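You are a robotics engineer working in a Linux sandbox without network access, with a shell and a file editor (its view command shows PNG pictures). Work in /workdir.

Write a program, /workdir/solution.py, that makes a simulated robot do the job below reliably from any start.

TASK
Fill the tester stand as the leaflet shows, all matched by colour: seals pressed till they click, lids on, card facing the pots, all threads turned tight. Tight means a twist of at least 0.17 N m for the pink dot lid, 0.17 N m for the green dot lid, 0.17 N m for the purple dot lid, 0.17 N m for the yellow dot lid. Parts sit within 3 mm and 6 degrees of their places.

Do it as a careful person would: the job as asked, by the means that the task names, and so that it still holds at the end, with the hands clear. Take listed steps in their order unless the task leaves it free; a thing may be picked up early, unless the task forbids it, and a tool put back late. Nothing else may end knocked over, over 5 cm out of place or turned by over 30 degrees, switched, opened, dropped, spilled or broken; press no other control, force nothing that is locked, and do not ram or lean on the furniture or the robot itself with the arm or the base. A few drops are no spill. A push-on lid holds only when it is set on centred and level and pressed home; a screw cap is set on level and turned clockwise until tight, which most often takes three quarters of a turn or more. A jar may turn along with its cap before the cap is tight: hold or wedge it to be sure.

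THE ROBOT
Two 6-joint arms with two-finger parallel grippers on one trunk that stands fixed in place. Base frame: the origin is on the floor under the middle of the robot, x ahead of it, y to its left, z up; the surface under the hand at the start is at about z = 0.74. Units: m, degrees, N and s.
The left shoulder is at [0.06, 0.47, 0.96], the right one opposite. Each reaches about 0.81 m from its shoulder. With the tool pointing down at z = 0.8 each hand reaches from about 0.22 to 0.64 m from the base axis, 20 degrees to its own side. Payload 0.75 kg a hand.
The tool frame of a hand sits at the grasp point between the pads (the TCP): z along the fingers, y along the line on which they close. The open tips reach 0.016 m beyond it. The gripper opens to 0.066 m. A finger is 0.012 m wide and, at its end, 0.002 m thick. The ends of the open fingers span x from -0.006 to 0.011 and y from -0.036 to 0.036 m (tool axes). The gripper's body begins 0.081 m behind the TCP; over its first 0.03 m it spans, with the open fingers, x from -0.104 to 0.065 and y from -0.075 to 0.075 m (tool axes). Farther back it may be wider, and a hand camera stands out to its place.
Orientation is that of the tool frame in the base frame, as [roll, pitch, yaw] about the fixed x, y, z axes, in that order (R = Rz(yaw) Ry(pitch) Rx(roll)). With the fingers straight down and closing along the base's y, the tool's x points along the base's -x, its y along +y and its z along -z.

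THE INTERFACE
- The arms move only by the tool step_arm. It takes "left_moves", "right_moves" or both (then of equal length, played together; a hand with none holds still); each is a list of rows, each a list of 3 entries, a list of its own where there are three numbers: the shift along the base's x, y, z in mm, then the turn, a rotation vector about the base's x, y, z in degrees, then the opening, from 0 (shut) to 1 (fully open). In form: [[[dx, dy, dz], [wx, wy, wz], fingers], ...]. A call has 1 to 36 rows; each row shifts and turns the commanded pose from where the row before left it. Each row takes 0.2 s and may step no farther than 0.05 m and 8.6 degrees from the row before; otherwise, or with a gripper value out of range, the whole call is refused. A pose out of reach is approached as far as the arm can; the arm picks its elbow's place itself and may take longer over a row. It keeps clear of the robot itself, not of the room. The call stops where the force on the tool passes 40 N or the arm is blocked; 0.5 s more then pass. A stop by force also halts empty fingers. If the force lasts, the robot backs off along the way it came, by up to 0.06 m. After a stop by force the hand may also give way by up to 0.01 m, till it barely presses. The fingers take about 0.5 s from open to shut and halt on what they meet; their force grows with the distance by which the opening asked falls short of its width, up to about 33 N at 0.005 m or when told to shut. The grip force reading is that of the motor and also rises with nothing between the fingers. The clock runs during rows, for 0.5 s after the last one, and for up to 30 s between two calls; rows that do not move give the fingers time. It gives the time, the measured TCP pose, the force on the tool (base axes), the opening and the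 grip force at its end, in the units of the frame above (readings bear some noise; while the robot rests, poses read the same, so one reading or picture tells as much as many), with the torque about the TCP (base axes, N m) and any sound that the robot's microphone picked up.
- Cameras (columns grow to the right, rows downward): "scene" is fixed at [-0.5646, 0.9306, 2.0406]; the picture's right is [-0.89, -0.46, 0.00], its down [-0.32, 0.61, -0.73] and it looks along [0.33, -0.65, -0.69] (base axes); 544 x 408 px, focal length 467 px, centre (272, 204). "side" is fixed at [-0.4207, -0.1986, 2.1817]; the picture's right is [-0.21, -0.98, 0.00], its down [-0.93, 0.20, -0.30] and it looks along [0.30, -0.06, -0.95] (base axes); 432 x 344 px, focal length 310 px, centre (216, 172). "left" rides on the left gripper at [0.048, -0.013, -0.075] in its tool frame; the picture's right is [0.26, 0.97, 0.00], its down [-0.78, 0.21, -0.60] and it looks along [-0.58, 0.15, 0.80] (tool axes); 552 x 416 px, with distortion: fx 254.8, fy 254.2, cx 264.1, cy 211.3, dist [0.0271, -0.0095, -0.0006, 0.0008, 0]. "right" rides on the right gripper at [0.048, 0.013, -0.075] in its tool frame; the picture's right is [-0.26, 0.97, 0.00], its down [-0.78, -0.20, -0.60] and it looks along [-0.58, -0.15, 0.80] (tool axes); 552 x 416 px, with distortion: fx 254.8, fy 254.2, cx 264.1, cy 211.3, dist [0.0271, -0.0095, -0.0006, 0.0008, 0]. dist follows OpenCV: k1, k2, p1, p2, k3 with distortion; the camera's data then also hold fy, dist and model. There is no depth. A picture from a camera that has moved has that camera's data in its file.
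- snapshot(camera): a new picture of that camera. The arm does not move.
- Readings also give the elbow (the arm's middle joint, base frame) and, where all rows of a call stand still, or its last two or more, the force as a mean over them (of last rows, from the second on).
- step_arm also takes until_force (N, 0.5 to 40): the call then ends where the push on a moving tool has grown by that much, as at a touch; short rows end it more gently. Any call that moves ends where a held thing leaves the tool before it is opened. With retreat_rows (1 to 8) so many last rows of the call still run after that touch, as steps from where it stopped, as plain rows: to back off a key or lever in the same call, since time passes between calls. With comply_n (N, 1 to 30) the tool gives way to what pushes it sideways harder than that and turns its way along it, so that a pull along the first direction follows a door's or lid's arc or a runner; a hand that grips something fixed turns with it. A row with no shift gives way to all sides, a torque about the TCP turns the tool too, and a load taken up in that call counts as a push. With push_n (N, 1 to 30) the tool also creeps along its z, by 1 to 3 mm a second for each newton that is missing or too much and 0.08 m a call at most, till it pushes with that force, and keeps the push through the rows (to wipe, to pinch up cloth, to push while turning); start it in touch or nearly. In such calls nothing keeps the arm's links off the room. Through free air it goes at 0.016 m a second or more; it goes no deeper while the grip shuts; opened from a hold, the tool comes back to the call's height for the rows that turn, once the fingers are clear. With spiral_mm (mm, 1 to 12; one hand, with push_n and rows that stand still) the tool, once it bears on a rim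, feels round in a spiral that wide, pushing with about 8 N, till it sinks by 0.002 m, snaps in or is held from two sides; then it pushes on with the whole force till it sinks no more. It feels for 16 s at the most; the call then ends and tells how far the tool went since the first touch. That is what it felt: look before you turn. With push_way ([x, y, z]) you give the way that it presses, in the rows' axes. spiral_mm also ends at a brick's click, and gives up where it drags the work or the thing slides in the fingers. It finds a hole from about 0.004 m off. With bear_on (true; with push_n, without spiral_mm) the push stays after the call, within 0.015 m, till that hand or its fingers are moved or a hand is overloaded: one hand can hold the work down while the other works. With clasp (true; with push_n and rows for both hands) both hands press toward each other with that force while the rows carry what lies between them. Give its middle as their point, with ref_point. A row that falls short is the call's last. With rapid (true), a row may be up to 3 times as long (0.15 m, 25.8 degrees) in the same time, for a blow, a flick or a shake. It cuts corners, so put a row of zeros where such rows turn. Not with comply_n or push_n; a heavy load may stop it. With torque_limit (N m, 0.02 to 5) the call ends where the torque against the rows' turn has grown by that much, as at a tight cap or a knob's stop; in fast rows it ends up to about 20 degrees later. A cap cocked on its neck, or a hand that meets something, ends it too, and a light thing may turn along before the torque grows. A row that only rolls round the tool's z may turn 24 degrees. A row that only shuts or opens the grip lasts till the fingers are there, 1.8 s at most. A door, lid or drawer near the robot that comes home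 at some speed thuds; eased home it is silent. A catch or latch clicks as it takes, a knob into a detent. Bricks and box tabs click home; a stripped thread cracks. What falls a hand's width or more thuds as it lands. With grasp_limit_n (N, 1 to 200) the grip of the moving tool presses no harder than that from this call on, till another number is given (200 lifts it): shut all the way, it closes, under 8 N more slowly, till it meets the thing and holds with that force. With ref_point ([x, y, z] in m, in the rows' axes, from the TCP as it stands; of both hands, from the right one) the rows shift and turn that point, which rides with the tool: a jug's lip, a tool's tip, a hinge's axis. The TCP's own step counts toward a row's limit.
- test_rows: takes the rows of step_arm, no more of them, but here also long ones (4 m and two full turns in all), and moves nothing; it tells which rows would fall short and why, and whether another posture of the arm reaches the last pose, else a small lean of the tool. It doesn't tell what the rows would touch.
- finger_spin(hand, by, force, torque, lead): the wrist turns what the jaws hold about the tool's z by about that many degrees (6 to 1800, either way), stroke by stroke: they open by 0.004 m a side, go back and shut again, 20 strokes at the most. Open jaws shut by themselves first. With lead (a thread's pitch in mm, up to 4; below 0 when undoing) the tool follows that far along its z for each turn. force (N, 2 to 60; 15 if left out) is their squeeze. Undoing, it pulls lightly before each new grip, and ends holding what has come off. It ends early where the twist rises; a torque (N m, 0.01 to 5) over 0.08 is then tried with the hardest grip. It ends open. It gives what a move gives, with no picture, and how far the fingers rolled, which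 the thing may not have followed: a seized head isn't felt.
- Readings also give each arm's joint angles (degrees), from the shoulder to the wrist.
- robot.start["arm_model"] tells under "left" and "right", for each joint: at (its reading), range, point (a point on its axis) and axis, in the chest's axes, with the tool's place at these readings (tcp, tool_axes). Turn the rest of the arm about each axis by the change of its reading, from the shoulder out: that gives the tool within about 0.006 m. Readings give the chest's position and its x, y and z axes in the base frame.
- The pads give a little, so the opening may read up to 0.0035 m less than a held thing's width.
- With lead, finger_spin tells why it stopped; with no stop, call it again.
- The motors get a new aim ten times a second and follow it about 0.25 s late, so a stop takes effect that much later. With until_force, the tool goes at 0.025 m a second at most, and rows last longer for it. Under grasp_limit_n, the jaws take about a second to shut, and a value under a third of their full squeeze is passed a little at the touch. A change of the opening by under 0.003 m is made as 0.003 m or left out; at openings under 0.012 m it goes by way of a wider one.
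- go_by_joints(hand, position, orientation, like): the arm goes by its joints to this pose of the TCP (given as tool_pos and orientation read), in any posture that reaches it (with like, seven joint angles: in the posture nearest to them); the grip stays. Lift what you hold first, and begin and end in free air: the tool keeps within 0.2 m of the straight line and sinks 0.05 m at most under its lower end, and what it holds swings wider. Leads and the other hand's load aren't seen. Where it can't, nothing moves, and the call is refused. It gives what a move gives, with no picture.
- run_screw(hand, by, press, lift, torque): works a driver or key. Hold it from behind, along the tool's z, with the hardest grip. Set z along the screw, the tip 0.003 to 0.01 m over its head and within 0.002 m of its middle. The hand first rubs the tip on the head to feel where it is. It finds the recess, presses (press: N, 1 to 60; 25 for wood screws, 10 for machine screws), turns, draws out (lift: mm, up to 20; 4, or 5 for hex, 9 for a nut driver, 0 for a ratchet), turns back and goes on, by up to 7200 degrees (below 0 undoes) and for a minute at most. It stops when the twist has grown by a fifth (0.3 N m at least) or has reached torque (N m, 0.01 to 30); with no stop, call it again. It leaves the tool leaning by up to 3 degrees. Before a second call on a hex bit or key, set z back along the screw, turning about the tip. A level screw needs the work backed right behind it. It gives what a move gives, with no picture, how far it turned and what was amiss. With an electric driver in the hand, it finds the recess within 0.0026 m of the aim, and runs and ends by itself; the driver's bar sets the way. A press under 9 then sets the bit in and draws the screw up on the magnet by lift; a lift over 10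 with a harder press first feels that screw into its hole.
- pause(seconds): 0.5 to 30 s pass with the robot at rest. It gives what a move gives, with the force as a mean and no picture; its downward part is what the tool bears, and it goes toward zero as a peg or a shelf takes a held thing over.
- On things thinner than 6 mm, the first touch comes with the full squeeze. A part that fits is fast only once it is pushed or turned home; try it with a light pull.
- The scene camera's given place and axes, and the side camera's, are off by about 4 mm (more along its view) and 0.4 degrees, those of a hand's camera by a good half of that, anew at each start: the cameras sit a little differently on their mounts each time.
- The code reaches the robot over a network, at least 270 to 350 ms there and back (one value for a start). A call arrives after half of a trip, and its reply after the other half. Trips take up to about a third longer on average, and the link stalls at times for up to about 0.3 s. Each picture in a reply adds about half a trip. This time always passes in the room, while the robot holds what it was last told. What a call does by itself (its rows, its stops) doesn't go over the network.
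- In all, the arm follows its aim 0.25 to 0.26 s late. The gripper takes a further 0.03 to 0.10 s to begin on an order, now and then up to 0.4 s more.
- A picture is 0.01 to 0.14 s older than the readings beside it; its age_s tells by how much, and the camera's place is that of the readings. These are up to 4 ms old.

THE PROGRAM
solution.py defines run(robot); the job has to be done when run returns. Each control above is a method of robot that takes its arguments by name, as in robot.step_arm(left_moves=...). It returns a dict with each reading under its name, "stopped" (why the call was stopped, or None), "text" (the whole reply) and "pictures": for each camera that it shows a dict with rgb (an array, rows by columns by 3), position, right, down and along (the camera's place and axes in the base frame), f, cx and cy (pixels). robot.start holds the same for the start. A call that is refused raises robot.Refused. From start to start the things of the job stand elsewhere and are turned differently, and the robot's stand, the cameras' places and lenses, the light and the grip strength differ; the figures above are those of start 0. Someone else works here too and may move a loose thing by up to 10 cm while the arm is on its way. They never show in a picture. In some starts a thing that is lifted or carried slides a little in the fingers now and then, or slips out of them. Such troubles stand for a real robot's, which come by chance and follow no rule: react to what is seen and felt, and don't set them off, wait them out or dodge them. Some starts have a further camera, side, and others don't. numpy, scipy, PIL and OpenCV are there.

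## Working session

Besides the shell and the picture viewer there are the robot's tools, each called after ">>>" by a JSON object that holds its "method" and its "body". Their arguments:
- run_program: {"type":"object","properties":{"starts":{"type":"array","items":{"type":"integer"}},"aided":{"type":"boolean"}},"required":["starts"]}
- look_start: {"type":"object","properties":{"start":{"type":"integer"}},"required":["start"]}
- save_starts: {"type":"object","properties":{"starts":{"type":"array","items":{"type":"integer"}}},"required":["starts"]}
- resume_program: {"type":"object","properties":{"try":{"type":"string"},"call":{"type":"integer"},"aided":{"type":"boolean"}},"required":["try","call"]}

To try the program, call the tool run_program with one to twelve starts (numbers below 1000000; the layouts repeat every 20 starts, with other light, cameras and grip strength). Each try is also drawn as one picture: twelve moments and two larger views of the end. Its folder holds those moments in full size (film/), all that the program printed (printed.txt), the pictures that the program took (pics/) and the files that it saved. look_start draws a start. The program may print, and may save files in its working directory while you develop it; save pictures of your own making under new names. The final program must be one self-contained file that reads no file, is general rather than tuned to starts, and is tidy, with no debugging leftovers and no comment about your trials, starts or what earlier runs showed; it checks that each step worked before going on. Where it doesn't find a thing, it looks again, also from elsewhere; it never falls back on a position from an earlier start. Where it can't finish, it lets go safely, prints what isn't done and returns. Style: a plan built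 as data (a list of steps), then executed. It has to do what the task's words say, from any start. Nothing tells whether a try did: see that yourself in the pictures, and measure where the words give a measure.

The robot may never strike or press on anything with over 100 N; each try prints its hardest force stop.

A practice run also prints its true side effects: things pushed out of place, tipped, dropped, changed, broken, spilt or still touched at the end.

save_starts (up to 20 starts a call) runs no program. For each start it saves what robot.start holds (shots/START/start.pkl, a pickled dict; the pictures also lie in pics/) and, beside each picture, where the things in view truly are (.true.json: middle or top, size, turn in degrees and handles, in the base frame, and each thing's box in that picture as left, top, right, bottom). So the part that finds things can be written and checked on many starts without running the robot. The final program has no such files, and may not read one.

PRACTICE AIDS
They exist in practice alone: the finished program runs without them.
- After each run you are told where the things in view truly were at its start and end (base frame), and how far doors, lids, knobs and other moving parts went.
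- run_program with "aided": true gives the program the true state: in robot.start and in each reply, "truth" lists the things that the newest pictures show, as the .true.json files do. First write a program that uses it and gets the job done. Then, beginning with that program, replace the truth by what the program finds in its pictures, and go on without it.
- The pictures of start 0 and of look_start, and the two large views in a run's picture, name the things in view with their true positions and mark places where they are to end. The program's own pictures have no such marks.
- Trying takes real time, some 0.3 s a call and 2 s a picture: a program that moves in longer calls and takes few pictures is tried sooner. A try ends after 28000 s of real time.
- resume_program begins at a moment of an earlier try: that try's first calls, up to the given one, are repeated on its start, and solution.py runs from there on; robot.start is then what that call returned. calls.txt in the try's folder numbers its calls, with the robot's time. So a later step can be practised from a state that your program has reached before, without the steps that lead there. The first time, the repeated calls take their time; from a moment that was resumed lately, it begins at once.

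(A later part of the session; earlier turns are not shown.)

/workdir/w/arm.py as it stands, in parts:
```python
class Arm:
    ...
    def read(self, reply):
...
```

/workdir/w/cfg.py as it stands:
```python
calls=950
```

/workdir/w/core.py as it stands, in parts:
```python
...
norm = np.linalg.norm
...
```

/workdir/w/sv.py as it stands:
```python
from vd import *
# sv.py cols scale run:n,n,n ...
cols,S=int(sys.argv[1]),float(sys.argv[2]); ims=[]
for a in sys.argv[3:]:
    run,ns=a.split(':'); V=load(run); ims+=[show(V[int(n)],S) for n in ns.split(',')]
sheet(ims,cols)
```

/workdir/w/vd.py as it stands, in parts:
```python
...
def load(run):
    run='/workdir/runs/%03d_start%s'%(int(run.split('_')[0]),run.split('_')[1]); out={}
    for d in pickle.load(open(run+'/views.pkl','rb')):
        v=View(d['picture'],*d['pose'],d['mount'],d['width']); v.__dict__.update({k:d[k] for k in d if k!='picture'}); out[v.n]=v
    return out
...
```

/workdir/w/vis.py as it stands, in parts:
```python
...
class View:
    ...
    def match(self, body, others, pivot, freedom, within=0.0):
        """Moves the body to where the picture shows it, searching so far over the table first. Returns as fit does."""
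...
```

```bash
cd /workdir/w; cat harness.py e12.py; cat ss.py; cat vd.py | head -60
```

```text
# ======== dev harness
import pickle, time, traceback, os
np.set_printoptions(precision=4, suppress=True, linewidth=200)
class Spy:
    def __init__(s,r): s.r=r; s.start=r.start; s.tr={}; s.n=0; s.t=0; s.Refused=r.Refused; s.log=[]; s.note('start',{},r.start)
    def note(s,n,k,rep):
        s.t=rep.get('time_s',s.t); s.log.append((n,{a:b for a,b in k.items() if not a.endswith('moves')},{a:b for a,b in rep.items() if a not in('pictures','text')}))
        for t in rep.get('truth',[]): s.tr[t['name']]=t
        if n not in('snapshot','start'):
            for l in rep['text'].split('\n'):
                if l and not l.startswith(('left','right','time_s','chest','stops so far')): say('  >>',l[:200])
                elif 'short' in l or 'measured' in l: say('  >>',l[:200])
    def __getattr__(s,n):
        def f(**k):
            rep=getattr(s.r,n)(**k); s.n+=1; s.note(n,k,rep); return rep
        return f
LOG=[]; SPY=None
def say(*a):
    l='[%d %.0fs] '%(SPY.n,SPY.t)+' '.join(str(x) for x in a); open('trace.txt','a').write(l+'\n')
def tname(t): return {'stand':'tester stand','card':'header card'}.get(t.kind) or t.name.replace(' lid',' dot lid')
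HT={'pot':.042,'seal':.016,'lid':.024,'card':.1,'stand':.028}
def tpos(t):
    r=SPY.tr.get(tname(t)); return r and (np.array(r['centre'])-[0,0,HT[t.kind]/2],r['yaw'],r['tilt'])
def mm(v): return str(np.round(np.asarray(v)*1e3,1).tolist()).replace(' ','')
VIEWS=[]
_look=Hand.look
def look(h):
    v=_look(h); v.n=SPY.n; v.hand=h.hand; v.fits=[]; v.pose=h.pose(); v.width=h.width; v.mount=h.mount; v.truth=dict(SPY.tr); VIEWS.append({k:getattr(v,k) for k in('picture','n','hand','fits','pose','width','mount','truth')}); return v
Hand.look=look
_match=View.match
def match(v,*a,**k):
    r=_match(v,*a,**k); v.sup.append(round(float(r[1]),2)); return r
View.match=match
_locate=Job.locate
def locate(j,v,t,*a,**k):
    v.sup=[]; before=t.p; st={o.name:(o.p,o.R) for o in j.others()}; eye=(v.eye,v.axes); r=_locate(j,v,t,*a,**k); T=tpos(t)
    v.fits.append((t.name,st,{o.name:(o.p,o.R) for o in j.others()},[o.name for o in j.body(t)],eye))
    say(' ',v.hand[0],'see',t.name,v.sup[:8],'NO' if r is None else 'd%s tilt%.1f'%(mm(t.p-before) if before is not None else '',np.degrees(np.arccos(min(1,t.R[2,2]))))+(' err%s'%mm(t.p-T[0]) if T else '')+(' yaw%.1f'%wrap(t.yaw-T[1]) if T and t.kind in('stand','card') else ''))
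    return r
Job.locate=locate
def traced(cls,name,after=None):
    f=getattr(cls,name)
    def g(s,*a,**k):
        if name in('find','approach','drag_stand'): say(name,*[getattr(x,'name',None) or getattr(x,'hand',None) or x for x in a if isinstance(x,(str,Thing,Hand))])
        r=f(s,*a,**k)
        if after: after(s,r,*a)
        return r
    setattr(cls,name,g)
def errs(h): return '%s lean%s roll%.1f rise%.1f'%(h.hand,h.lean.round(1),h.roll,h.rise*1e3)
traced(Job,'find'); traced(Job,'find_roll',lambda s,r,h:say(errs(h),mm(h.mount_shifts))); traced(Job,'drag_stand',lambda s,r:say('stand',s.stand.p,round(s.stand.yaw),'true',tpos(s.stand)))
traced(Job,'approach',lambda s,r,h,*a:say('  q',h.q.round(0),errs(h)))
traced(Hand,'settle',lambda h,r,p,R,w:say('  settled off',mm(h.pose()[0]-p)))
traced(Job,'bear_on',lambda s,r,h,t,height,o:say('  contact %.1f'%(1e3*(h.pose()[0]+h.pose()[1]@TIP-t.p)[2]-1e3*height)))
traced(Job,'sits',lambda s,r,h,v,t:say('  sits',r))
traced(Job,'see_held',lambda s,r,h,v:say('  held',mm(h.hold[0]),'w',h.width))
traced(Job,'let_go',lambda s,r,h,o:say('  z %.4f'%h.pose()[0][2]))
traced(Job,'twist',lambda j,r,h,l,sw,st:say('  twists',st,r[:60]))
def pose_(t):
    r=SPY.tr.get(tname(t)); return 'est c%s t%d'%(mm(t.p+t.R[:,2]*HT[t.kind]/2),np.degrees(np.arccos(np.clip(t.R[2,2],-1,1))))+(' true c%s t%d'%(mm(r['centre']),r['tilt']) if r else '')
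traced(Job,'see_astray',lambda j,r,v,t:say('  astray',t.name,r,pose_(t)))
traced(Job,'set_upright',lambda j,r,t:say('  set_upright',t.name,pose_(t)))
_grasp=Job.grasp
def grasp(j,h,t,pose,**k):
    R=pose()[1]; say('  grasp',t.name,h.hand,'hand tilt %d tau %d'%(np.degrees(np.arccos(-R[2,2])),np.degrees(np.arccos(np.clip(-R[:,2]@t.R[:,2],-1,1)))),pose_(t)); _grasp(j,h,t,pose,**k)
Job.grasp=grasp
import random
DROPS={}; ARM=[None]
_travel=Hand.travel
def travel(h,p,R,**k):
    if h.held and DROPS.get(h.held.name,0)>0 and norm((p-h.pose()[0])[:2])>0.08:
        DROPS[h.held.name]-=1; ARM[0]=random.choices([0,1,2],[.12,.73,.15])[0]
    try: _travel(h,p,R,**k)
    finally: ARM[0]=None
Hand.travel=travel
_call=Arm.call
def call(a,control,**k):
    key=a.hand+'_moves'
    if ARM[0] is not None and key in k:
        ARM[0]-=1
        if ARM[0]<0:
            ARM[0]=None; rows=k[key]; n=random.randrange(len(rows)); o=min(1,a.width/.066+.15)
            rows=rows[:n]+[[r[0],r[1],o] for r in rows[n:n+3]]; _call(a,control,**{key:rows+[[[0,0,0],[0,0,0],o]]})
            rep=_call(a,control,**{key:[[[0,0,0],[0,0,0],0.0]]*4}); a.stopped=rep['stopped']='stopped: injected drop'; say('DROP',a.held.name,n,len(k[key]),pose_(a.held)); return rep
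    return _call(a,control,**k)
Arm.call=call
traced(Hand,'feel_in',lambda h,r,p,R:say('  feel_in %.1f'%(r*1e3)))
traced(Job,'snaps',lambda j,r,h,l:say('  snaps',r))
traced(Job,'card_lean',lambda s,r:say('  card lean %.1f'%r,'true',report(s).split('cac')[1] if SPY.tr else ''))
PLAYS=[]; _play=Arm.play
def play(a,path,*x,**k):
    q0,b0,w0=a.q,a.bias,a.way; r=_play(a,path,*x,**k); PLAYS.append(dict(n=SPY.n,hand=a.hand,q0=q0,want=path[-1],last=path[-2] if len(path)>1 else q0,rows=len(path),q=a.q,bias=b0,way0=w0,way=a.way,push=a.push,ok=r)); return r
Arm.play=play

_ft=Job.free_table
def ft(j,g):
    r=_ft(j,g); j.free=r; return r
Job.free_table=ft
def cb(j,r):
    im=cv2.resize(np.uint8(j.free)*200,None,fx=2,fy=2,interpolation=cv2.INTER_NEAREST); u=lambda x,y:(int((y+.36)/.002),int((x-.16)/.002))
    cv2.rectangle(im,u(r[0]-.055,r[1]-.15),u(r[0]+.055,r[1]+.15),100); cv2.imwrite('free.png',im[::-1,::-1]); say('berth',r)
traced(Job,'choose_berth',cb)
def dump():
    pickle.dump(PLAYS,open('plays.pkl','wb'))
    pickle.dump(VIEWS,open('views.pkl','wb')); pickle.dump(SPY.log,open('log.pkl','wb'))

def state(job):
    T={t.name:(t.p,t.R) for t in job.others()}
    H=[{k:(v.name if isinstance(v,Thing) else v) for k,v in h.__dict__.items() if k!='robot'} for h in job.hands]
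    return dict(T=T,H=H,seen=job.stand_seen_by and job.stand_seen_by.hand,seated=[t.name for t in job.seated],berth=job.berth)
def restore(job,st):
    A={t.name:t for t in (job.stand,job.card,*job.parts.values())}
    for n,p in st['T'].items(): A[n].p,A[n].R=p
    for h,d in zip(job.hands,st['H']): h.__dict__.update(d); h.held=A.get(h.held)
    job.seated=[A[n] for n in st['seated']]; job.berth=st['berth']; job.stand_seen_by={h.hand:h for h in job.hands}.get(st.get('seen'))
def report(job):
    s=SPY.tr.get('tester stand'); o=[]
    for t in (*job.parts.values(),job.card):
        T=tpos(t)
        if T and t in job.seated or t is job.card:
            d=(T[0]-[*s['centre'][:2],.74])@rz(s['yaw'])-(SLOT if t is job.card else WELLS[t.colour]); o.append('%s%s t%d'%(t.name[:2]+t.kind[0],str(np.round(d*1e3).astype(int).tolist()).replace(' ',''),T[2]))
    return ' '.join(o)
def mkplan(colours=COLOURS):
    return ([('survey',),('bring_stand',)]+[('set_on','pot',c) for c in colours]+[s for c in colours for s in (('set_on','seal',c),('press_seal',c))]
      +[s for c in colours for s in (('set_on','lid',c),('screw_on',c))]+[('insert_card',),('straighten_card',)])
def run(robot):
    global SPY
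    SPY=Spy(robot); job=Job(SPY); cfg={}; exec(open('/workdir/w/cfg.py').read(),cfg); k=0
    if cfg.get('resume') and robot.start['time_s']>1:
        run_,call=cfg['resume']; k,st=pickle.load(open(f'/workdir/runs/{run_}/states.pkl','rb'))[call]; restore(job,st); k=cfg.get('first',k); SPY.n=call; SPY.log=SPY.log*(call+1)
    states={}; plan=mkplan(cfg.get('colours',COLOURS))[:cfg.get('stop')]; failures=Counter()
    DROPS.update(cfg.get('drops',{})); plan=cfg['edit'](plan) if 'edit' in cfg else plan
    if 'hook' in cfg: cfg['hook'](globals(),job)
    try:
        while k<len(plan) and SPY.n<cfg.get('calls',1000) and max(failures.values(),default=0)<cfg.get('attempts',6):
            step=plan[k]; states[SPY.n]=(k,state(job)); say('=====',k,*step)
            try: getattr(job,step[0])(*step[1:]); k+=1
            except Trouble as t:
                say('TROUBLE',t); failures[k]+=1
                job.recover(); k-=isinstance(t,Misplaced)
        job.withdraw()
        if k<len(plan): print('NOT DONE',plan[k])
    except Exception: say(traceback.format_exc()); print(traceback.format_exc()[-200:])
    pickle.dump(states,open('states.pkl','wb')); dump(); say(report(job)) if SPY.tr else 0; print(SPY.n,report(job) if SPY.tr else '')
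import glob,re,sys,collections
for run in sys.argv[1:]:
  for f in sorted(glob.glob('/workdir/runs/%03d_*/trace.txt'%int(run))):
    step='';o=[]
    for l in open(f):
        if '=====' in l: step=''.join(w[:3] for w in l.split()[4:]).replace('set','')
        m=re.match(r'\[(\d+) .* (\w) see (stand|card|\w+ \w+) \[([^\]]*)\]( NO)?',l)
        if m and m[4]:
            s=max(map(float,m[4].split(',')))
            if m[3]=='stand' and s<.68 and step!='sur': o.append('%s%s:%s:%.2f'%(m[1],m[2],step,s))
    print(f.split('/')[-2][-3:],*o[:16])
# offline helpers
import sys,pickle,time
exec(open('/workdir/w/core.py').read()); exec(open('/workdir/w/vis.py').read())
from truth import truth
np.set_printoptions(precision=4, suppress=True, linewidth=200)
def rpy(v): return Rotation.from_euler('xyz',v,degrees=True).as_matrix()
def camR(p): return Rotation.from_matrix(np.c_[p['right'],p['down'],p['along']]).as_matrix()
def views(run):
    L=pickle.load(open(f'/workdir/runs/{run}/log.pkl','rb')); out=[]; last={}; T={}
    for i,(tag,c,r) in enumerate(L):
        last.update({k:v for k,v in r.items() if k!='pictures'})
        for t in r.get('truth',[]): T[t['name']]=t
        for h,p in r.get('pictures',{}).items():
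            if h in('left','right') and h+'_tool_pos' in last: out.append((h,p,dict(last),dict(T),i))
    return out
H={'pot':.042,'seal':.016,'lid':.024,'card':.1,'stand':.028}
def things(T):
    out={}
    for n,t in T.items():
        w=n.split(); k=w[-1]
        if k not in H: continue
        th=Thing(k,w[0] if w[0] in COLOURS else None); th.p=np.array(t['centre'],float)-[0,0,H[k]/2]; th.R=rz(t['yaw'])
        if k=='card': th.R=th.R@turn([-t['tilt'],0,0]); th.p=np.array(t['centre'],float)-th.R[:,2]*.05
        out[th.name]=th
    return out
def calibrate(pic,h,w):
    t,R=nominal_mount(h); v=View(pic,np.zeros(3),np.eye(3),(t,R),None); pairs=finger_edges(w)
    n=v.normals(pairs); st=np.full((len(pairs),3),-.6); g=np.arange(-7,7.1,1)*1e-3
    s=v.slide(pairs[:,0],n,st,np.array([[x,y,z] for x in g for y in g for z in g[::2]]))
    m,sup=v.fit(lambda sh,sp:(pairs[:,0]+s+sh,n,st),np.zeros(3),np.eye(6)[:,:3]*.003)
    return -(s+m[:3]),sup
def overlay(v,body,others,S=2,mask=True):
    im=cv2.resize(np.ascontiguousarray(v.picture['rgb'][:,:,::-1]),None,fx=S,fy=S,interpolation=cv2.INTER_CUBIC)
    if mask:
        for c in cv2.findContours(np.uint8(v.clear>0),cv2.RETR_LIST,cv2.CHAIN_APPROX_SIMPLE)[0]: cv2.polylines(im,[(c*S).astype(np.int32)],True,(255,255,0),1)
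    P,n,st=v.edges(body,others)
    if len(P):
        f,s=v.search(P,n,st,2); px=v.pixels(P); ok=(s>.2)&(norm(f-px,axis=1)<1.3)
        for q,o in zip(px,ok): cv2.circle(im,tuple(((q+.5)*S*16-8).round().astype(int).tolist()),14,(255,0,0) if o else (0,0,255),-1,cv2.LINE_AA,4)
    return im
def sheet(ims,cols,out='/workdir/w/a.png'):
    ims=list(ims)
    while len(ims)%cols: ims.append(np.zeros_like(ims[0]))
    cv2.imwrite(out,np.vstack([np.hstack(ims[i:i+cols]) for i in range(0,len(ims),cols)]))
import glob
def load(run):
    run='/workdir/runs/%03d_start%s'%(int(run.split('_')[0]),run.split('_')[1]); out={}
    for d in pickle.load(open(run+'/views.pkl','rb')):
        v=View(d['picture'],*d['pose'],d['mount'],d['width']); v.__dict__.update({k:d[k] for k in d if k!='picture'}); out[v.n]=v
    return out
def mk(name,pose):
    w=name.split(); t=Thing(w[-1],w[0] if len(w)>1 else None); t.p,t.R=pose; return t
def show(v,S=1,mask=False):
    if not v.fits: im=cv2.resize(np.ascontiguousarray(v.picture['rgb'][:,:,::-1]),None,fx=S,fy=S)
    else:
        name,st,en,body,eye=v.fits[-1]; v.eye,v.axes=eye; names={n for f in v.fits for n in f[3]}; T={n:mk(n,p) for n,p in en.items()}
        im=overlay(v,[T[n] for n in names if n in T] or list(T.values())[:1],[t for n,t in T.items() if n not in names],S,mask)
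    cv2.putText(im,f'{v.n}{v.hand[0]}',(4,16),0,.6,(0,255,255),2); return im
```

```bash
cd /workdir/w; python tq2.py 36 | head -120
```

```text
start100 pi l rel 17 F 2 -7 -4 22 2 3 | F 32 25 32 6
start100 pi l rel 23 T -4 -2 7 -11 5 | F 30 33 3
start100 gr l rel 24 F 9 -1 -6 22 -5 -2 | F 33 34 21 3
start100 gr l rel 27 T -5 -7 0 -8 -4 | F 32 34 3
start100 pu r rel 8 F 3 4 -11 -8 2 | F 25 39 3
start100 pu r rel 16 T 1 -4 -4 -8 -5 | F 31 34 2
start100 ye r rel 20 F -5 -6 0 20 36 -7 7 | F 29 32 25 35 3
start100 ye r rel 20 T 5 6 -4 -2 6 | F 31 32 4
start102 pi l rel 25 F -4 -16 -5 18 27 21 7 7 | F 33 33 24 33 35 13
start102 pi l rel 28 T -5 2 0 -5 7 | F 32 35 2
start102 gr l rel 26 F -5 -13 6 27 36 -8 -2 | F 30 26 34 34 2
start102 gr l rel 26 T -10 -4 21 -5 3 | F 30 35 3
start102 pu r rel 16 F 5 2 3 29 -9 -9 | F 30 24 31 3
start102 pu r rel 17 - 11 11 9 28 | F 33 34
start102 pu r rel 18 F -2 13 14 21 36 -10 3 | F 33 34 21 28 3
start102 ye r rel 15 F -6 -4 5 16 32 -8 -11 | F 32 30 23 33 4
start102 ye r rel 17 T 3 4 -1 -9 -1 | F 32 34 2
start106 pi l rel 27 - -1 0 -7 33 24 19 23 | F 31 31 34 31 26
start106 pi l rel 26 T -2 1 -1 -11 -5 | F 33 32 4
start106 gr l rel 19 - 7 10 -2 35 18 19 22 | F 31 35 38 25 26
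start106 gr l rel 22 T 3 4 2 -7 -3 | F 29 35 4
start106 pu r rel 13 F 11 -4 2 20 35 37 -7 6 | F 36 36 20 28 33 3
start106 pu r rel 15 T -4 0 -3 -5 -6 | F 33 36 3
start106 ye r rel 13 F 7 -10 -10 27 31 -7 -7 | F 33 30 25 30 5
start106 ye r rel 13 F -5 -1 1 9 | F 29 9
start106 ye r rel 14 F -4 -2 0 19 33 -6 -5 | F 32 34 23 30 3
start107 pi l rel 28 - 5 6 -3 28 28 30 24 | F 31 35 36 32 25
start107 pi l rel 27 T 7 -1 -7 2 13 | F 30 36 2
start107 gr r rel 22 - 12 4 6 39 34 21 46 | F 29 37 34 29 22
start107 gr r rel 21 T -2 9 13 -9 1 | F 31 34 2
start107 pu r rel 27 - 1 9 3 39 46 35 36 | F 32 34 34 34 24
start107 pu r rel 27 T 0 11 13 -8 1 | F 32 36 2
start107 ye r rel 18 - 8 -2 -17 31 25 38 47 | F 35 34 29 23 30
start107 ye r rel 22 T 6 3 7 -9 -4 | F 32 35 5
start109 pi l rel 26 - 8 10 11 37 33 20 29 | F 30 38 36 29 17
start109 pi l rel 26 T -5 -4 0 -9 -4 | F 30 32 3
start109 gr l rel 27 - 1 -3 -4 40 41 31 19 | F 30 33 34 38 27
start109 gr l rel 28 T 9 11 12 -6 0 | F 29 33 4
start109 pu r rel 27 F 13 7 -4 33 34 55 -7 0 | F 29 32 34 35 38 2
start109 pu r rel 27 T -7 14 11 -8 -3 | F 31 35 1
start109 ye r rel 27 - 19 18 -3 34 36 40 37 | F 33 31 32 32 36
start109 ye r rel 27 T -6 3 24 -12 -6 | F 30 35 4
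start110 pi l rel 31 - 3 9 2 41 38 32 44 | F 33 31 37 34 32
start110 pi l rel 31 T -2 -2 -1 -11 -5 | F 32 33 3
start110 gr l rel 27 - 5 3 -3 21 36 34 37 | F 31 32 32 36 35
start110 gr l rel 27 T -6 5 11 -7 3 | F 31 34 4
start110 pu r rel 27 - -7 11 1 38 42 35 45 | F 29 23 28 34 32
start110 pu r rel 27 T 8 9 15 -10 3 | F 29 26 3
start110 ye r rel 17 F 3 -1 -10 27 42 36 -11 0 | F 30 32 35 33 27 3
start110 ye r rel 21 T 3 4 1 -7 -2 | F 33 33 4
start111 pi l rel 6 F 0 -3 -2 -5 | F 31 4
start111 pi l rel 17 F 4 -4 0 -10 7 | F 30 24 4
start111 pi l rel 26 - 7 8 -8 42 20 22 20 | F 30 35 38 25 27
start111 gr r rel 21 F -5 -1 6 27 -4 -3 | F 30 32 25 3
start111 gr r rel 25 T -3 4 5 -11 -8 | F 30 21 4
start111 pu r rel 21 - 8 2 6 42 45 39 37 | F 30 29 36 36 34
start111 pu r rel 25 T 11 9 -7 -8 1 | F 31 23 4
start111 ye r rel 23 - -7 3 3 38 36 39 37 | F 31 30 32 34 33
start111 ye r rel 25 T -4 2 6 -14 -4 | F 26 32 5
start112 pi l rel 27 - 6 11 3 18 34 42 40 | F 30 32 31 36 34
start112 pi l rel 26 F -7 4 13 -8 -7 | F 28 24 4
start112 pi l rel 27 - -5 7 14 29 34 37 32 | F 30 32 36 37 34
start112 gr l rel 11 F -3 3 11 -6 -7 | F 29 33 4
start112 gr l rel 22 T 6 10 6 -16 -8 | F 31 35 4
start112 pu r rel 27 - -4 1 4 40 35 21 11 | F 31 31 37 33 28
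start112 pu r rel 27 - -7 0 6 33 | F 31 24
start112 pu r rel 26 - 6 10 2 28 26 35 41 | F 33 35 30 28 36
start112 ye r rel 27 - 2 11 3 41 45 24 20 | F 31 33 37 32 29
start112 ye r rel 27 T -10 11 2 -8 -7 | F 31 35 5
start117 pi l rel 26 - -3 10 2 36 22 18 23 | F 32 31 36 30 27
start117 pi l rel 27 T -4 4 8 -16 -2 | F 30 34 4
start117 gr l rel 28 - 7 7 7 26 23 23 22 | F 30 31 34 32 27
start117 gr l rel 27 - -5 9 7 24 | F 32 24
start117 gr l rel 27 - -1 9 7 27 22 25 20 | F 31 33 30 28 27
start117 pu l rel 20 - 3 7 3 18 18 28 18 | F 31 34 35 29 28
start117 pu l rel 22 T 7 8 2 -10 1 | F 32 35 8
start117 ye r rel 18 F -1 -12 1 23 35 36 -8 -5 | F 30 32 26 33 35 4
start117 ye r rel 21 T -5 -4 -5 -9 -4 | F 31 29 4
start118 pi l rel 27 F -8 -6 -13 25 41 41 -5 -3 | F 30 33 27 34 34 3
start118 pi l rel 27 T 10 2 0 -7 1 | F 31 34 3
start118 gr l rel 27 - -8 -5 -1 40 27 40 34 | F 32 35 34 23 28
start118 gr l rel 27 T -4 5 7 -6 -5 | F 31 35 4
start118 pu r rel 8 F -12 -14 8 16 27 37 -2 -7 | F 37 34 21 26 34 4
start118 pu r rel 19 T 0 -2 14 -9 -9 | F 33 27 3
start118 ye r rel 12 - -5 -3 14 25 33 35 46 | F 35 35 19 25 33
start118 ye r rel 13 - 0 -8 -4 29 | F 34 32
start118 ye r rel 13 F 7 2 3 17 37 42 -7 1 | F 35 34 19 26 35 4
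start119 pi l rel 27 - -4 -12 2 23 38 33 34 | F 32 29 36 37 34
start119 pi l rel 27 F 2 1 3 -7 -6 | F 31 24 3
start119 pi l rel 27 F -8 3 7 40 30 44 -11 4 | F 31 37 35 21 29 6
start119 gr l rel 20 F -4 -4 -6 -10 -5 | F 29 25 4
start119 gr l rel 25 T 8 2 -7 -9 -5 | F 29 36 4
start119 pu r rel 12 F -6 -4 -3 23 33 48 -2 2 | F 30 34 22 30 36 4
start119 pu r rel 12 F -8 -6 3 5 | F 28 5
start119 pu r rel 14 F 16 5 2 26 40 54 -10 -6 | F 31 33 23 30 35 1
start119 ye r rel 21 F -3 -3 9 23 32 60 -7 1 | F 33 31 24 30 39 3
start119 ye r rel 20 - -6 4 1 31 | F 33 36
start119 ye r rel 22 F 10 12 -2 26 41 57 4 4 | F 34 34 20 28 36 4
```

```bash
cd /workdir/w; ls ../runs/036_start119; grep -n "screw_on purple" -A70 ../runs/036_start119/trace.txt | cut -c1-220 | head -100
```

```text
calls.txt
film
film.png
free.png
log.pkl
pics
plays.pkl
printed.txt
solution.py
states.pkl
trace.txt
views.pkl
384:[526 910s] ===== 19 screw_on purple
385-[526 910s] approach right stand
386-[528 913s]   r see stand [0.8] d[0.4,0.2,0.2] tilt0.1 err[-0.2,-4.3,0.2] yaw0.2
387-[528 913s]   q [63. 39. 71.  0. 71. 60.] right lean[ 0.2 -0.9  0. ] roll1.0 rise-3.4
388-[532 922s]   settled off [0.3,0.6,-0.3]
389-[539 936s]   z 0.8085
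390-[544 946s]   settled off [0.2,-0.5,-1.0]
391-[551 959s]   z 0.8080
392-[553 964s] approach right stand
393-[555 966s]   r see stand [0.86] d[-1.0,-0.3,0.0] tilt1.4 err[-1.3,-4.8,0.0] yaw0.4
394-[555 966s]   q [63. 38. 70. -0. 73. 60.] right lean[-1.1 -1.2  0. ] roll1.0 rise-3.3
395-[558 972s]   settled off [0.7,-0.1,-0.9]
396-[559 973s]   contact 0.1
397-[565 983s]   >> stopped in row 2 (right hand): the force on the tool passed its limit at 46 N (the readings are from after the stop); the commanded pose is now the measured one
398-[568 987s]   twists 4 stopped in row 2 (right hand): the force on the tool passed 
399-[568 987s] approach right stand
400-[570 990s]   r see stand [0.85] d[0.2,-0.1,-1.0] tilt1.0 err[1.8,-5.7,-1.0] yaw0.1
401-[570 990s]   q [62. 38. 69.  1. 74. 59.] right lean[-0.8 -2.1  0. ] roll1.0 rise-3.0
402-[573 996s]   settled off [-0.3,-1.8,0.4]
403-[574 997s]   contact 0.6
404-[576 1000s]   >> stopped in row 2 (right hand): the force on the tool passed its limit at 40 N (the readings are from after the stop); the commanded pose is now the measured one
405-[579 1004s]   twists 1 stopped in row 2 (right hand): the force on the tool passed 
406-[579 1004s] approach right stand
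407-[581 1006s]   r see stand [0.87] d[-0.6,0.4,-0.3] tilt0.5 err[1.4,-3.0,-0.3] yaw0.4
408-[581 1006s]   q [63. 39. 68.  1. 75. 59.] right lean[-0.5 -1.7  0. ] roll1.0 rise-2.6
409-[584 1011s]   settled off [-0.3,-0.2,-1.0]
410-[585 1013s]   contact 1.0
411-[591 1022s]   >> stopped in row 2 (right hand): the force on the tool passed its limit at 49 N (the readings are from after the stop); the commanded pose is now the measured one
412-[594 1026s]   twists 4 stopped in row 2 (right hand): the force on the tool passed 
413-[594 1026s] approach right stand
414-[596 1029s]   r see stand [0.86] d[0.8,0.1,0.5] tilt0.5 err[1.3,-3.6,0.5] yaw-0.1
415-[596 1029s]   q [63. 39. 68.  1. 74. 59.] right lean[-0.6 -2.1  0. ] roll1.0 rise-3.3
416-[599 1035s]   settled off [-0.1,-1.8,0.2]
417-[600 1036s]   contact 0.2
418-[604 1045s]   twists 1 
419-[604 1045s] approach right stand
420-[608 1050s]   r see stand [0.86] d[-0.1,0.4,0.4] tilt0.3 err[1.7,-3.4,0.4] yaw0.1
421-[608 1050s]   q [63. 41. 69.  1. 73. 60.] right lean[-0.4 -2.4  0. ] roll1.0 rise-3.9
422-[612 1058s]   settled off [-0.9,0.1,-2.9]
423-[619 1072s]   z 0.8074
424-[624 1082s]   settled off [-0.4,-0.9,-1.7]
425-[631 1096s]   z 0.8095
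426-[633 1100s] approach right stand
427-[635 1103s]   r see stand [0.85] d[0.1,0.1,-0.0] tilt1.1 err[1.7,-2.8,-0.0] yaw0.3
428-[635 1103s]   q [63. 40. 67.  0. 76. 60.] right lean[-0.4 -1.3  0. ] roll1.0 rise-3.2
429-[638 1109s]   settled off [-0.5,0.8,-1.4]
430-[639 1110s]   contact 0.0
431-[644 1118s]   >> stopped in row 3 (right hand): the force on the tool passed its limit at 41 N (the readings are from after the stop); the commanded pose is now the measured one
432-[647 1122s]   twists 4 stopped in row 3 (right hand): the force on the tool passed 
433-[647 1122s] approach right stand
434-[649 1125s]   r see stand [0.86] d[0.1,-0.2,-0.8] tilt0.9 err[0.8,-5.1,-0.8] yaw-0.0
435-[649 1125s]   q [63. 39. 70.  1. 73. 60.] right lean[-0.5 -2.1  0. ] roll1.0 rise-2.9
436-[652 1131s]   settled off [-0.1,-0.4,-0.2]
437-[653 1132s]   contact 0.5
438-[656 1140s]   >> stopped in row 12 (right hand): the torque grew by the amount asked; the commanded pose is now the measured one
439-[659 1145s]   twists 1 stopped in row 12 (right hand): the torque grew by the amoun
440-[659 1145s] ===== 20 set_on lid yellow
441-[659 1145s]   grasp yellow lid right hand tilt 0 tau 0 est c[469.1,-273.9,754.5] t0 true c[467.0,-272.0,756.0] t0
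442-[659 1145s] approach right yellow lid
443-[663 1152s]   r see yellow lid [1.0] d[-2.0,0.1,1.5] tilt0.0 err[0.1,-1.8,-0.0]
444-[663 1152s]   q [26. 33. 90.  1. 59. -6.] right lean[-0.5 -2.1  0. ] roll1.0 rise-2.9
445-[666 1157s]   settled off [-0.0,-0.2,-0.8]
446-[669 1160s]   r see yellow lid [1.0] d[0.7,0.4,-0.7] tilt0.8 err[0.0,-1.8,-1.4]
447-[669 1160s]   held [3.8,0.0,22.9] w 0.0493
448-[673 1168s]   r see stand [0.86] d[-1.1,0.6,2.1] tilt0.7 err[0.7,-3.0,2.1] yaw0.3
449-[673 1168s]   r see yellow lid [1.0] d[-0.3,0.0,0.2] tilt1.1 err[0.2,-3.6,-0.1]
450-[673 1168s]   held [4.1,0.0,22.7] w 0.0493
451-[676 1171s]   r see stand [0.9] d[0.4,0.2,-0.0] tilt0.3 err[-0.1,-2.8,-0.0] yaw0.2
452-[676 1171s]   r see yellow lid [1.0] d[-0.1,-0.0,0.0] tilt0.3 err[0.9,-3.5,-0.4]
453-[676 1171s]   held [4.1,0.0,22.7] w 0.0493
454-[678 1176s]   feel_in 0.5
```

```bash
cd /workdir/w; cat > tq3.py <<'E'
import pickle,sys,numpy as np,re,glob
from scipy.spatial.transform import Rotation
np.set_printoptions(precision=1,suppress=True,linewidth=200)
w=lambda a:((a+180)%360-180)
run,col,k=sys.argv[1],sys.argv[2],int(sys.argv[3])
d=glob.glob('/workdir/runs/%03d_start%s'%(int(run.split('_')[0]),run.split('_')[1]))[0]
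L=pickle.load(open(d+'/log.pkl','rb')); T=open(d+'/trace.txt').read().split('\n')
def tr(i,name):
    for j in range(min(i,len(L)-1),0,-1):
        t={t['name']:t for t in L[j][2].get('truth',[])}
        if name in t: return t[name],j
on=False;cnt=0
for l in T:
    m=re.match(r'\[(\d+) ',l); n=int(m.group(1)) if m else 0
    if '=====' in l:
        on='screw_on '+col in l
        if on: r0=tr(n,col+' pot')[0]['yaw']-tr(n,col+' dot lid')[0]['yaw']
    if on and 'contact' in l: c=n
    if on and 'twists' in l:
        cnt+=1
        if cnt>k: break
        h=max(('left','right'),key=lambda h:np.linalg.norm(L[c+1][2][h+'_wrist_force']))
        print('--',l[:90])
        for i in range(c,n+1):
            r=L[i][2]
            if h+'_torque' not in r: continue
            (P,j),(D,_),(S,_)=tr(i,col+' pot'),tr(i,col+' dot lid'),tr(i,'tester stand')
            R=Rotation.from_euler('xyz',r[h+'_orientation'],degrees=True).as_matrix()
            print(i,L[i][0][:6],'F',np.array(r[h+'_wrist_force']),'T',np.round(np.array(r[h+'_torque'])*100).astype(int),'q5 %.0f'%r[h+'_joint angles'][-1],'p',(np.array(r[h+'_tool_pos'])-D['centre'])*1e3,'| pot',P['yaw'],'t',P['tilt'],'lid',D['yaw'],'t',D['tilt'],'rel %d'%w(P['yaw']-D['yaw']-r0-513),'lidc',(np.array(D['centre'])-S['centre'])*1e3,'S',np.array(S['centre'][:2])*1e3,S['yaw'],'' if j==i else 'old')
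E
python tq3.py 36_119 purple 3; echo; python tq3.py 36_109 purple 1;echo;  python tq3.py 36_118 yellow 1
```

```text
-- [568 987s]   twists 4 stopped in row 2 (right hand): the force on the tool passed 
559 step_a F [-2.6 -2.8 10.7] T [ 0 -3 -6] q5 58 p [ 5.5 -5.1 31.7] | pot -160.0 t 0 lid 152.0 t 0 rel 6 lidc [ -6. -38.  42.] S [296.  30.] -88.0 
560 step_a F [-2.5 -2.5 30.3] T [-84  34  -2] q5 58 p [ 5.2 -4.4 31.3] | pot -160.0 t 0 lid 152.0 t 1 rel 6 lidc [ -5. -38.  42.] S [296.  30.] -88.0 
561 step_a F [ -7.8 -11.   32.1] T [-85  38  -1] q5 58 p [ 5.4 -4.9 31.3] | pot -160.0 t 0 lid 152.0 t 1 rel 6 lidc [ -5. -37.  42.] S [296.  30.] -88.0 
562 step_a F [ 2.1  1.5 22.1] T [-53  23  24] q5 78 p [11.9 -7.6 31.7] | pot -161.0 t 0 lid 151.0 t 1 rel 6 lidc [ -6. -37.  42.] S [296.  30.] -88.0 
563 step_a F [ 1.1 -1.6 30.9] T [-64  64  35] q5 97 p [ 16.1 -12.6  31.6] | pot -162.0 t 0 lid 148.0 t 0 rel 8 lidc [ -6. -36.  42.] S [296.  30.] -88.0 
564 step_a F [ 2.1 -8.1 36. ] T [-30  75  49] q5 117 p [ 17.3 -17.8  32.5] | pot -163.0 t 0 lid 143.0 t 0 rel 12 lidc [ -6. -36.  41.] S [296.  30.] -88.0 
565 step_a F [0.4 1.5 4.4] T [-15  21  -2] q5 119 p [ 17.4 -18.8  31.5] | pot -163.0 t 0 lid 143.0 t 0 rel 12 lidc [ -6. -36.  42.] S [296.  30.] -88.0 
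566 step_a F [0.9 2.4 0.9] T [2 6 2] q5 119 p [ 17.5 -18.9  31.7] | pot -163.0 t 0 lid 143.0 t 0 rel 12 lidc [ -6. -36.  42.] S [296.  30.] -88.0 
567 step_a F [-0.4  0.  -3. ] T [ 9  1 -8] q5 119 p [ 17.4 -20.   55.7] | pot -163.0 t 0 lid 143.0 t 0 rel 12 lidc [ -6. -36.  42.] S [296.  30.] -88.0 
568 go_by_ F [ 2.4  3.8 -2.2] T [ 5 -3  4] q5 119 p [ 17.1 -20.6  55.8] | pot -163.0 t 0 lid 143.0 t 0 rel 12 lidc [ -6. -36.  42.] S [296.  30.] -88.0 
-- [579 1004s]   twists 1 stopped in row 2 (right hand): the force on the tool passed 
574 step_a F [ 1.6  0.5 10.7] T [-2  8 -8] q5 59 p [ 5.9 -5.2 31.9] | pot -163.0 t 0 lid 143.0 t 0 rel 12 lidc [ -6. -36.  42.] S [296.  30.] -88.0 
575 step_a F [-3.6 -7.3 26.9] T [-23  22  -6] q5 59 p [ 5.6 -4.7 32.4] | pot -162.0 t 1 lid 143.0 t 1 rel 13 lidc [ -5. -36.  41.] S [296.  30.] -88.0 
576 step_a F [-1.8 -4.7  1.1] T [ 9 -5  3] q5 59 p [ 5.9 -5.1 31.9] | pot -162.0 t 0 lid 143.0 t 0 rel 13 lidc [ -6. -36.  42.] S [296.  30.] -88.0 
577 step_a F [-1.5 -2.5  1.8] T [-11  -3   5] q5 59 p [ 6.4 -4.2 31.9] | pot -162.0 t 0 lid 144.0 t 0 rel 12 lidc [ -6. -36.  42.] S [296.  30.] -88.0 
578 step_a F [ 0.6  0.  -2.7] T [  4 -11   7] q5 59 p [ 6.4 -3.5 56.1] | pot -162.0 t 0 lid 144.0 t 0 rel 12 lidc [ -6. -37.  42.] S [296.  30.] -88.0 
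579 go_by_ F [ 1.2 -0.1 -0.8] T [9 6 4] q5 59 p [ 6.7 -3.7 56.5] | pot -162.0 t 0 lid 144.0 t 0 rel 12 lidc [ -6. -37.  42.] S [296.  30.] -88.0 
-- [594 1026s]   twists 4 stopped in row 2 (right hand): the force on the tool passed 
585 step_a F [-2.6 -5.2 11.8] T [ 8  1 16] q5 60 p [ 5.2 -4.1 31.9] | pot -162.0 t 0 lid 144.0 t 0 rel 12 lidc [ -7. -36.  42.] S [296.  30.] -88.0 
586 step_a F [-2.  -5.1 31.3] T [-76  35   6] q5 60 p [ 4.6 -3.2 31.4] | pot -162.0 t 0 lid 144.0 t 0 rel 12 lidc [ -6. -36.  42.] S [296.  30.] -88.0 
587 step_a F [ -8.4 -16.5  27.7] T [-29  14   2] q5 60 p [ 5.  -3.  31.4] | pot -162.0 t 0 lid 144.0 t 0 rel 12 lidc [ -6. -36.  42.] S [296.  30.] -88.0 
588 step_a F [-1.7 -4.3 22.8] T [-50  24  26] q5 79 p [11.3 -6.3 31.6] | pot -163.0 t 0 lid 142.0 t 0 rel 13 lidc [ -6. -36.  42.] S [296.  30.] -88.0 
589 step_a F [ 1.5 -3.  30.4] T [-67  56  41] q5 98 p [ 16.2 -11.1  31.5] | pot -163.0 t 0 lid 141.0 t 0 rel 14 lidc [ -6. -36.  42.] S [296.  30.] -88.0 
590 step_a F [ 1.7 -7.1 34.7] T [-52  75  54] q5 118 p [ 18.8 -16.4  32.4] | pot -165.0 t 0 lid 140.0 t 0 rel 13 lidc [ -6. -36.  41.] S [296.  30.] -88.0 
591 step_a F [-0.7 -1.2  0.2] T [ -1   0 -10] q5 120 p [ 19.  -17.7  31.6] | pot -165.0 t 0 lid 140.0 t 0 rel 13 lidc [ -6. -36.  42.] S [296.  30.] -88.0 
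592 step_a F [3.2 4.3 0.3] T [-15   2  -6] q5 120 p [ 19.1 -16.8  31.8] | pot -164.0 t 0 lid 140.0 t 0 rel 14 lidc [ -6. -36.  42.] S [296.  30.] -88.0 
593 step_a F [-0.4 -0.3 -2.8] T [ 8  1 -5] q5 120 p [ 19.5 -16.2  55.9] | pot -164.0 t 0 lid 140.0 t 0 rel 14 lidc [ -6. -36.  42.] S [296.  30.] -88.0 
594 go_by_ F [ 0.7  2.5 -1.2] T [-8 -5 -5] q5 120 p [ 19.3 -15.7  56.4] | pot -164.0 t 0 lid 140.0 t 0 rel 14 lidc [ -6. -36.  42.] S [296.  30.] -88.0 

-- [568 908s]   twists 4 stopped in row 4 (right hand): the force on the tool passed 
559 step_a F [ 3.2  5.2 10.8] T [-18  12  13] q5 56 p [ 1.7  5.3 28.2] | pot -123.0 t 0 lid 171.0 t 1 rel 6 lidc [ -9. -38.  42.] S [342.   0.] -90.0 
560 step_a F [-2.4 -4.1 29.1] T [-72  30   6] q5 56 p [ 1.3  5.7 28. ] | pot -123.0 t 0 lid 171.0 t 1 rel 6 lidc [ -8. -38.  42.] S [342.   0.] -90.0 
561 step_a F [-5.2 -9.4 30.5] T [-95  38  -6] q5 56 p [ 1.5  5.2 28.1] | pot -123.0 t 0 lid 171.0 t 1 rel 6 lidc [ -8. -37.  42.] S [342.   0.] -90.0 
562 step_a F [-2.5 -8.5 33.1] T [-77  50  31] q5 76 p [ 4.   3.2 28. ] | pot -126.0 t 0 lid 161.0 t 1 rel 13 lidc [ -7. -36.  42.] S [342.   0.] -90.0 
563 step_a F [ -2.5 -11.3  33.6] T [-42  65  33] q5 97 p [ 8.6 -0.7 28.9] | pot -128.0 t 0 lid 157.0 t 0 rel 15 lidc [ -8. -36.  41.] S [342.   0.] -90.0 
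564 step_a F [ -6.5 -16.8  33.6] T [-14  49  54] q5 116 p [ 7.2 -5.  28.8] | pot -135.0 t 0 lid 144.0 t 0 rel 21 lidc [ -8. -35.  41.] S [342.   0.] -90.0 
565 step_a F [0.1 0.8 2.7] T [-10  13  -8] q5 125 p [ 6.3 -7.  28.1] | pot -136.0 t 0 lid 137.0 t 0 rel 27 lidc [ -8. -35.  42.] S [342.   0.] -90.0 
566 step_a F [ 0.  -1.7  4.2] T [-14  16  -1] q5 125 p [ 6.9 -6.5 28.1] | pot -136.0 t 0 lid 137.0 t 0 rel 27 lidc [ -8. -35.  42.] S [342.   0.] -90.0 
567 step_a F [ 2.1  2.5 -2.7] T [-2 -1 -4] q5 125 p [ 7.2 -4.6 51.8] | pot -136.0 t 0 lid 137.0 t 0 rel 27 lidc [ -8. -35.  42.] S [342.   0.] -90.0 
568 go_by_ F [1.9 1.3 0.3] T [ 9 -2 -5] q5 125 p [ 7.7 -3.6 52.7] | pot -136.0 t 0 lid 137.0 t 0 rel 27 lidc [ -8. -35.  42.] S [342.   0.] -90.0 

-- [611 1060s]   twists 4 
603 step_a F [-1.6 -2.1 12. ] T [14 -4 -5] q5 54 p [ 5.6 -6.5 27.5] | pot 128.0 t 0 lid -179.0 t 0 rel 8 lidc [ -10. -110.   42.] S [284. -29.] -91.0 
604 step_a F [-3.2 -7.1 35. ] T [-52  38  -3] q5 54 p [ 6.4 -7.2 28.4] | pot 129.0 t 0 lid -179.0 t 0 rel 9 lidc [ -10. -109.   41.] S [284. -29.] -91.0 
605 step_a F [ -8.4 -13.3  31.9] T [-29  24  14] q5 54 p [ 5.5 -7.1 27.5] | pot 129.0 t 0 lid -179.0 t 0 rel 9 lidc [  -9. -109.   42.] S [284. -29.] -91.0 
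606 step_a F [ 0.1 -2.1 19.1] T [-48  24  26] q5 72 p [ 9.7 -8.5 27.4] | pot 127.0 t 0 lid 175.0 t 0 rel 13 lidc [  -9. -110.   42.] S [284. -29.] -91.0 
607 step_a F [ 2.6 -4.8 25. ] T [-52  41  34] q5 91 p [ 15.5 -13.   27.5] | pot 126.0 t 0 lid 174.0 t 0 rel 13 lidc [ -10. -110.   42.] S [284. -29.] -91.0 
608 step_a F [ 3.5 -8.8 31.9] T [-48  64  37] q5 111 p [ 18.8 -18.8  27.2] | pot 125.0 t 0 lid 173.0 t 0 rel 13 lidc [ -10. -110.   42.] S [284. -28.] -91.0 
609 step_a F [  4.1 -11.3  34.6] T [-47  71  48] q5 130 p [ 20.3 -24.3  28.3] | pot 123.0 t 0 lid 171.0 t 0 rel 13 lidc [ -11. -110.   41.] S [284. -28.] -91.0 
610 step_a F [-0.3 -1.2  0. ] T [13  2 -2] q5 130 p [ 19.6 -24.1  27.6] | pot 123.0 t 2 lid 171.0 t 2 rel 13 lidc [ -11. -111.   42.] S [284. -28.] -91.0 
611 step_a F [-0.3 -0.7 -3.8] T [ 5 -3  3] q5 130 p [ 20.  -24.8  53.5] | pot 122.0 t 0 lid 171.0 t 0 rel 12 lidc [ -11. -111.   42.] S [284. -28.] -91.0 
```

```bash
cd /workdir/w; grep -n "set_on lid pink" -A40 ../runs/036_start105/trace.txt | cut -c1-200 | head -60; python ss.py 36
```

```text
250:[302 476s] ===== 14 set_on lid pink
251-[302 476s]   grasp pink lid right hand tilt 23 tau 23 est c[442.8,-259.5,753.5] t0 true c[446.0,-264.0,756.0] t0
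252-[302 476s] approach right pink lid
253-[306 484s]   r see pink lid [1.0] d[14.4,-15.7,4.7] tilt0.0 err[11.2,-11.2,2.2]
254-[308 486s]   r see pink lid [1.0] d[0.4,1.8,0.0] tilt0.0 err[11.6,-9.4,2.2]
255-[308 486s]   q [ 14.  21. 118.  50.  30. -86.] right lean[-5.4  2.7  0.1] roll-1.3 rise-1.9
256-[311 490s]   settled off [1.1,0.4,0.2]
257-[314 494s]   r see pink lid [0.99] d[-1.2,-1.7,2.1] tilt2.3 err[9.8,-10.2,3.6]
258-[314 494s]   held [10.8,0.2,18.8] w 0.0485
259-[318 503s]   r see stand [0.51] NO
260-[318 503s]   r see pink lid [0.99] d[-1.0,-0.9,0.4] tilt0.8 err[1.7,-5.3,-2.0]
261-[318 503s]   held [11.8,0.1,17.8] w 0.0485
262-[318 503s] find stand right
263-[320 508s]   r see stand [0.85] d[-11.0,-3.7,-2.2] tilt1.5 err[-9.8,-6.0,-2.2] yaw-0.2
264-[320 508s] TROUBLE the stand is not where it was
265:[320 508s] ===== 14 set_on lid pink
266-[323 514s]   r see stand [0.51] NO
267-[323 514s]   r see pink lid [0.98] d[-0.0,-0.1,0.0] tilt0.4 err[1.9,-5.8,-1.8]
268-[323 514s]   held [11.9,0.0,17.8] w 0.0485
269-[323 514s] find stand right
270-[325 519s]   r see stand [0.84] d[0.2,2.2,-0.3] tilt0.8 err[-5.8,1.8,-0.3] yaw-0.2
271-[325 519s] TROUBLE the stand is not where it was
272:[325 519s] ===== 14 set_on lid pink
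273-[328 525s]   r see stand [0.51] NO
274-[328 525s]   r see pink lid [0.98] d[-0.0,-0.1,0.1] tilt0.3 err[2.4,-5.0,-0.4]
275-[328 525s]   held [11.9,0.0,17.6] w 0.0485
276-[328 525s] find stand right
277-[330 530s]   r see stand [0.86] d[0.2,-2.4,-0.4] tilt0.2 err[-2.0,0.4,-0.4] yaw0.1
278-[330 530s] TROUBLE the stand is not where it was
279:[330 530s] ===== 14 set_on lid pink
280-[333 536s]   r see stand [0.51] NO
281-[333 536s]   r see pink lid [0.98] d[0.0,-0.0,-0.0] tilt0.1 err[1.5,-5.2,-1.0]
282-[333 536s]   held [11.9,-0.0,17.6] w 0.0485
283-[333 536s] find stand right
284-[335 541s]   r see stand [0.83] d[-1.1,0.9,-0.5] tilt0.3 err[-3.4,2.1,-0.5] yaw0.1
285-[335 541s] TROUBLE the stand is not where it was
286:[335 541s] ===== 14 set_on lid pink
287-[338 547s]   r see stand [0.53] NO
288-[338 547s]   r see pink lid [0.98] d[-0.0,0.0,0.1] tilt0.2 err[2.9,-5.0,0.1]
289-[338 547s]   held [11.9,-0.0,17.5] w 0.0485
290-[338 547s] find stand right
291-[340 552s]   r see stand [0.82] d[-0.5,-0.4,0.2] tilt0.1 err[-2.7,2.0,0.2] yaw0.2
292-[340 552s] TROUBLE the stand is not where it was
293:[340 552s] ===== 14 set_on lid pink
294-[343 558s]   r see stand [0.51] NO
295-[343 558s]   r see pink lid [0.98] d[-0.0,-0.0,0.0] tilt0.2 err[2.9,-6.4,-0.4]
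296-[343 558s]   held [11.9,-0.0,17.5] w 0.0485
297-[343 558s] find stand right
298-[345 563s]   r see stand [0.78] d[0.7,1.8,0.8] tilt0.2 err[-1.9,3.6,0.8] yaw0.1
299-[345 563s] TROUBLE the stand is not where it was
300-[350 576s]   z 0.7695
301-[352 581s] pip[0,-1,0] t0 grp[0,-2,0] t0 pup[-1,-1,0] t0 yep[1,-1,0] t0 pis[0,-1,36] t0 grs[0,-2,36] t0 pus[-1,-1,36] t0 yes[1,-1,36] t0 cac[-273,175,-8] t3
100
102
105 318r:lidpin:0.51 323r:lidpin:0.51 328r:lidpin:0.51 333r:lidpin:0.51 338r:lidpin:0.53 343r:lidpin:0.51
106 312r:lidpin:0.60
107
109 28r:bri:0.37
110 320r:lidpin:0.63
111 636r:lidyel:0.66 638r:scryel:0.61
112
117 346r:lidpin:0.65
118
119
```

```bash
cd /workdir/w; python sv.py 3 0.9 36_105:318,333 36_106:312 36_110:320 36_111:636,638
```

```text
(no output)
```

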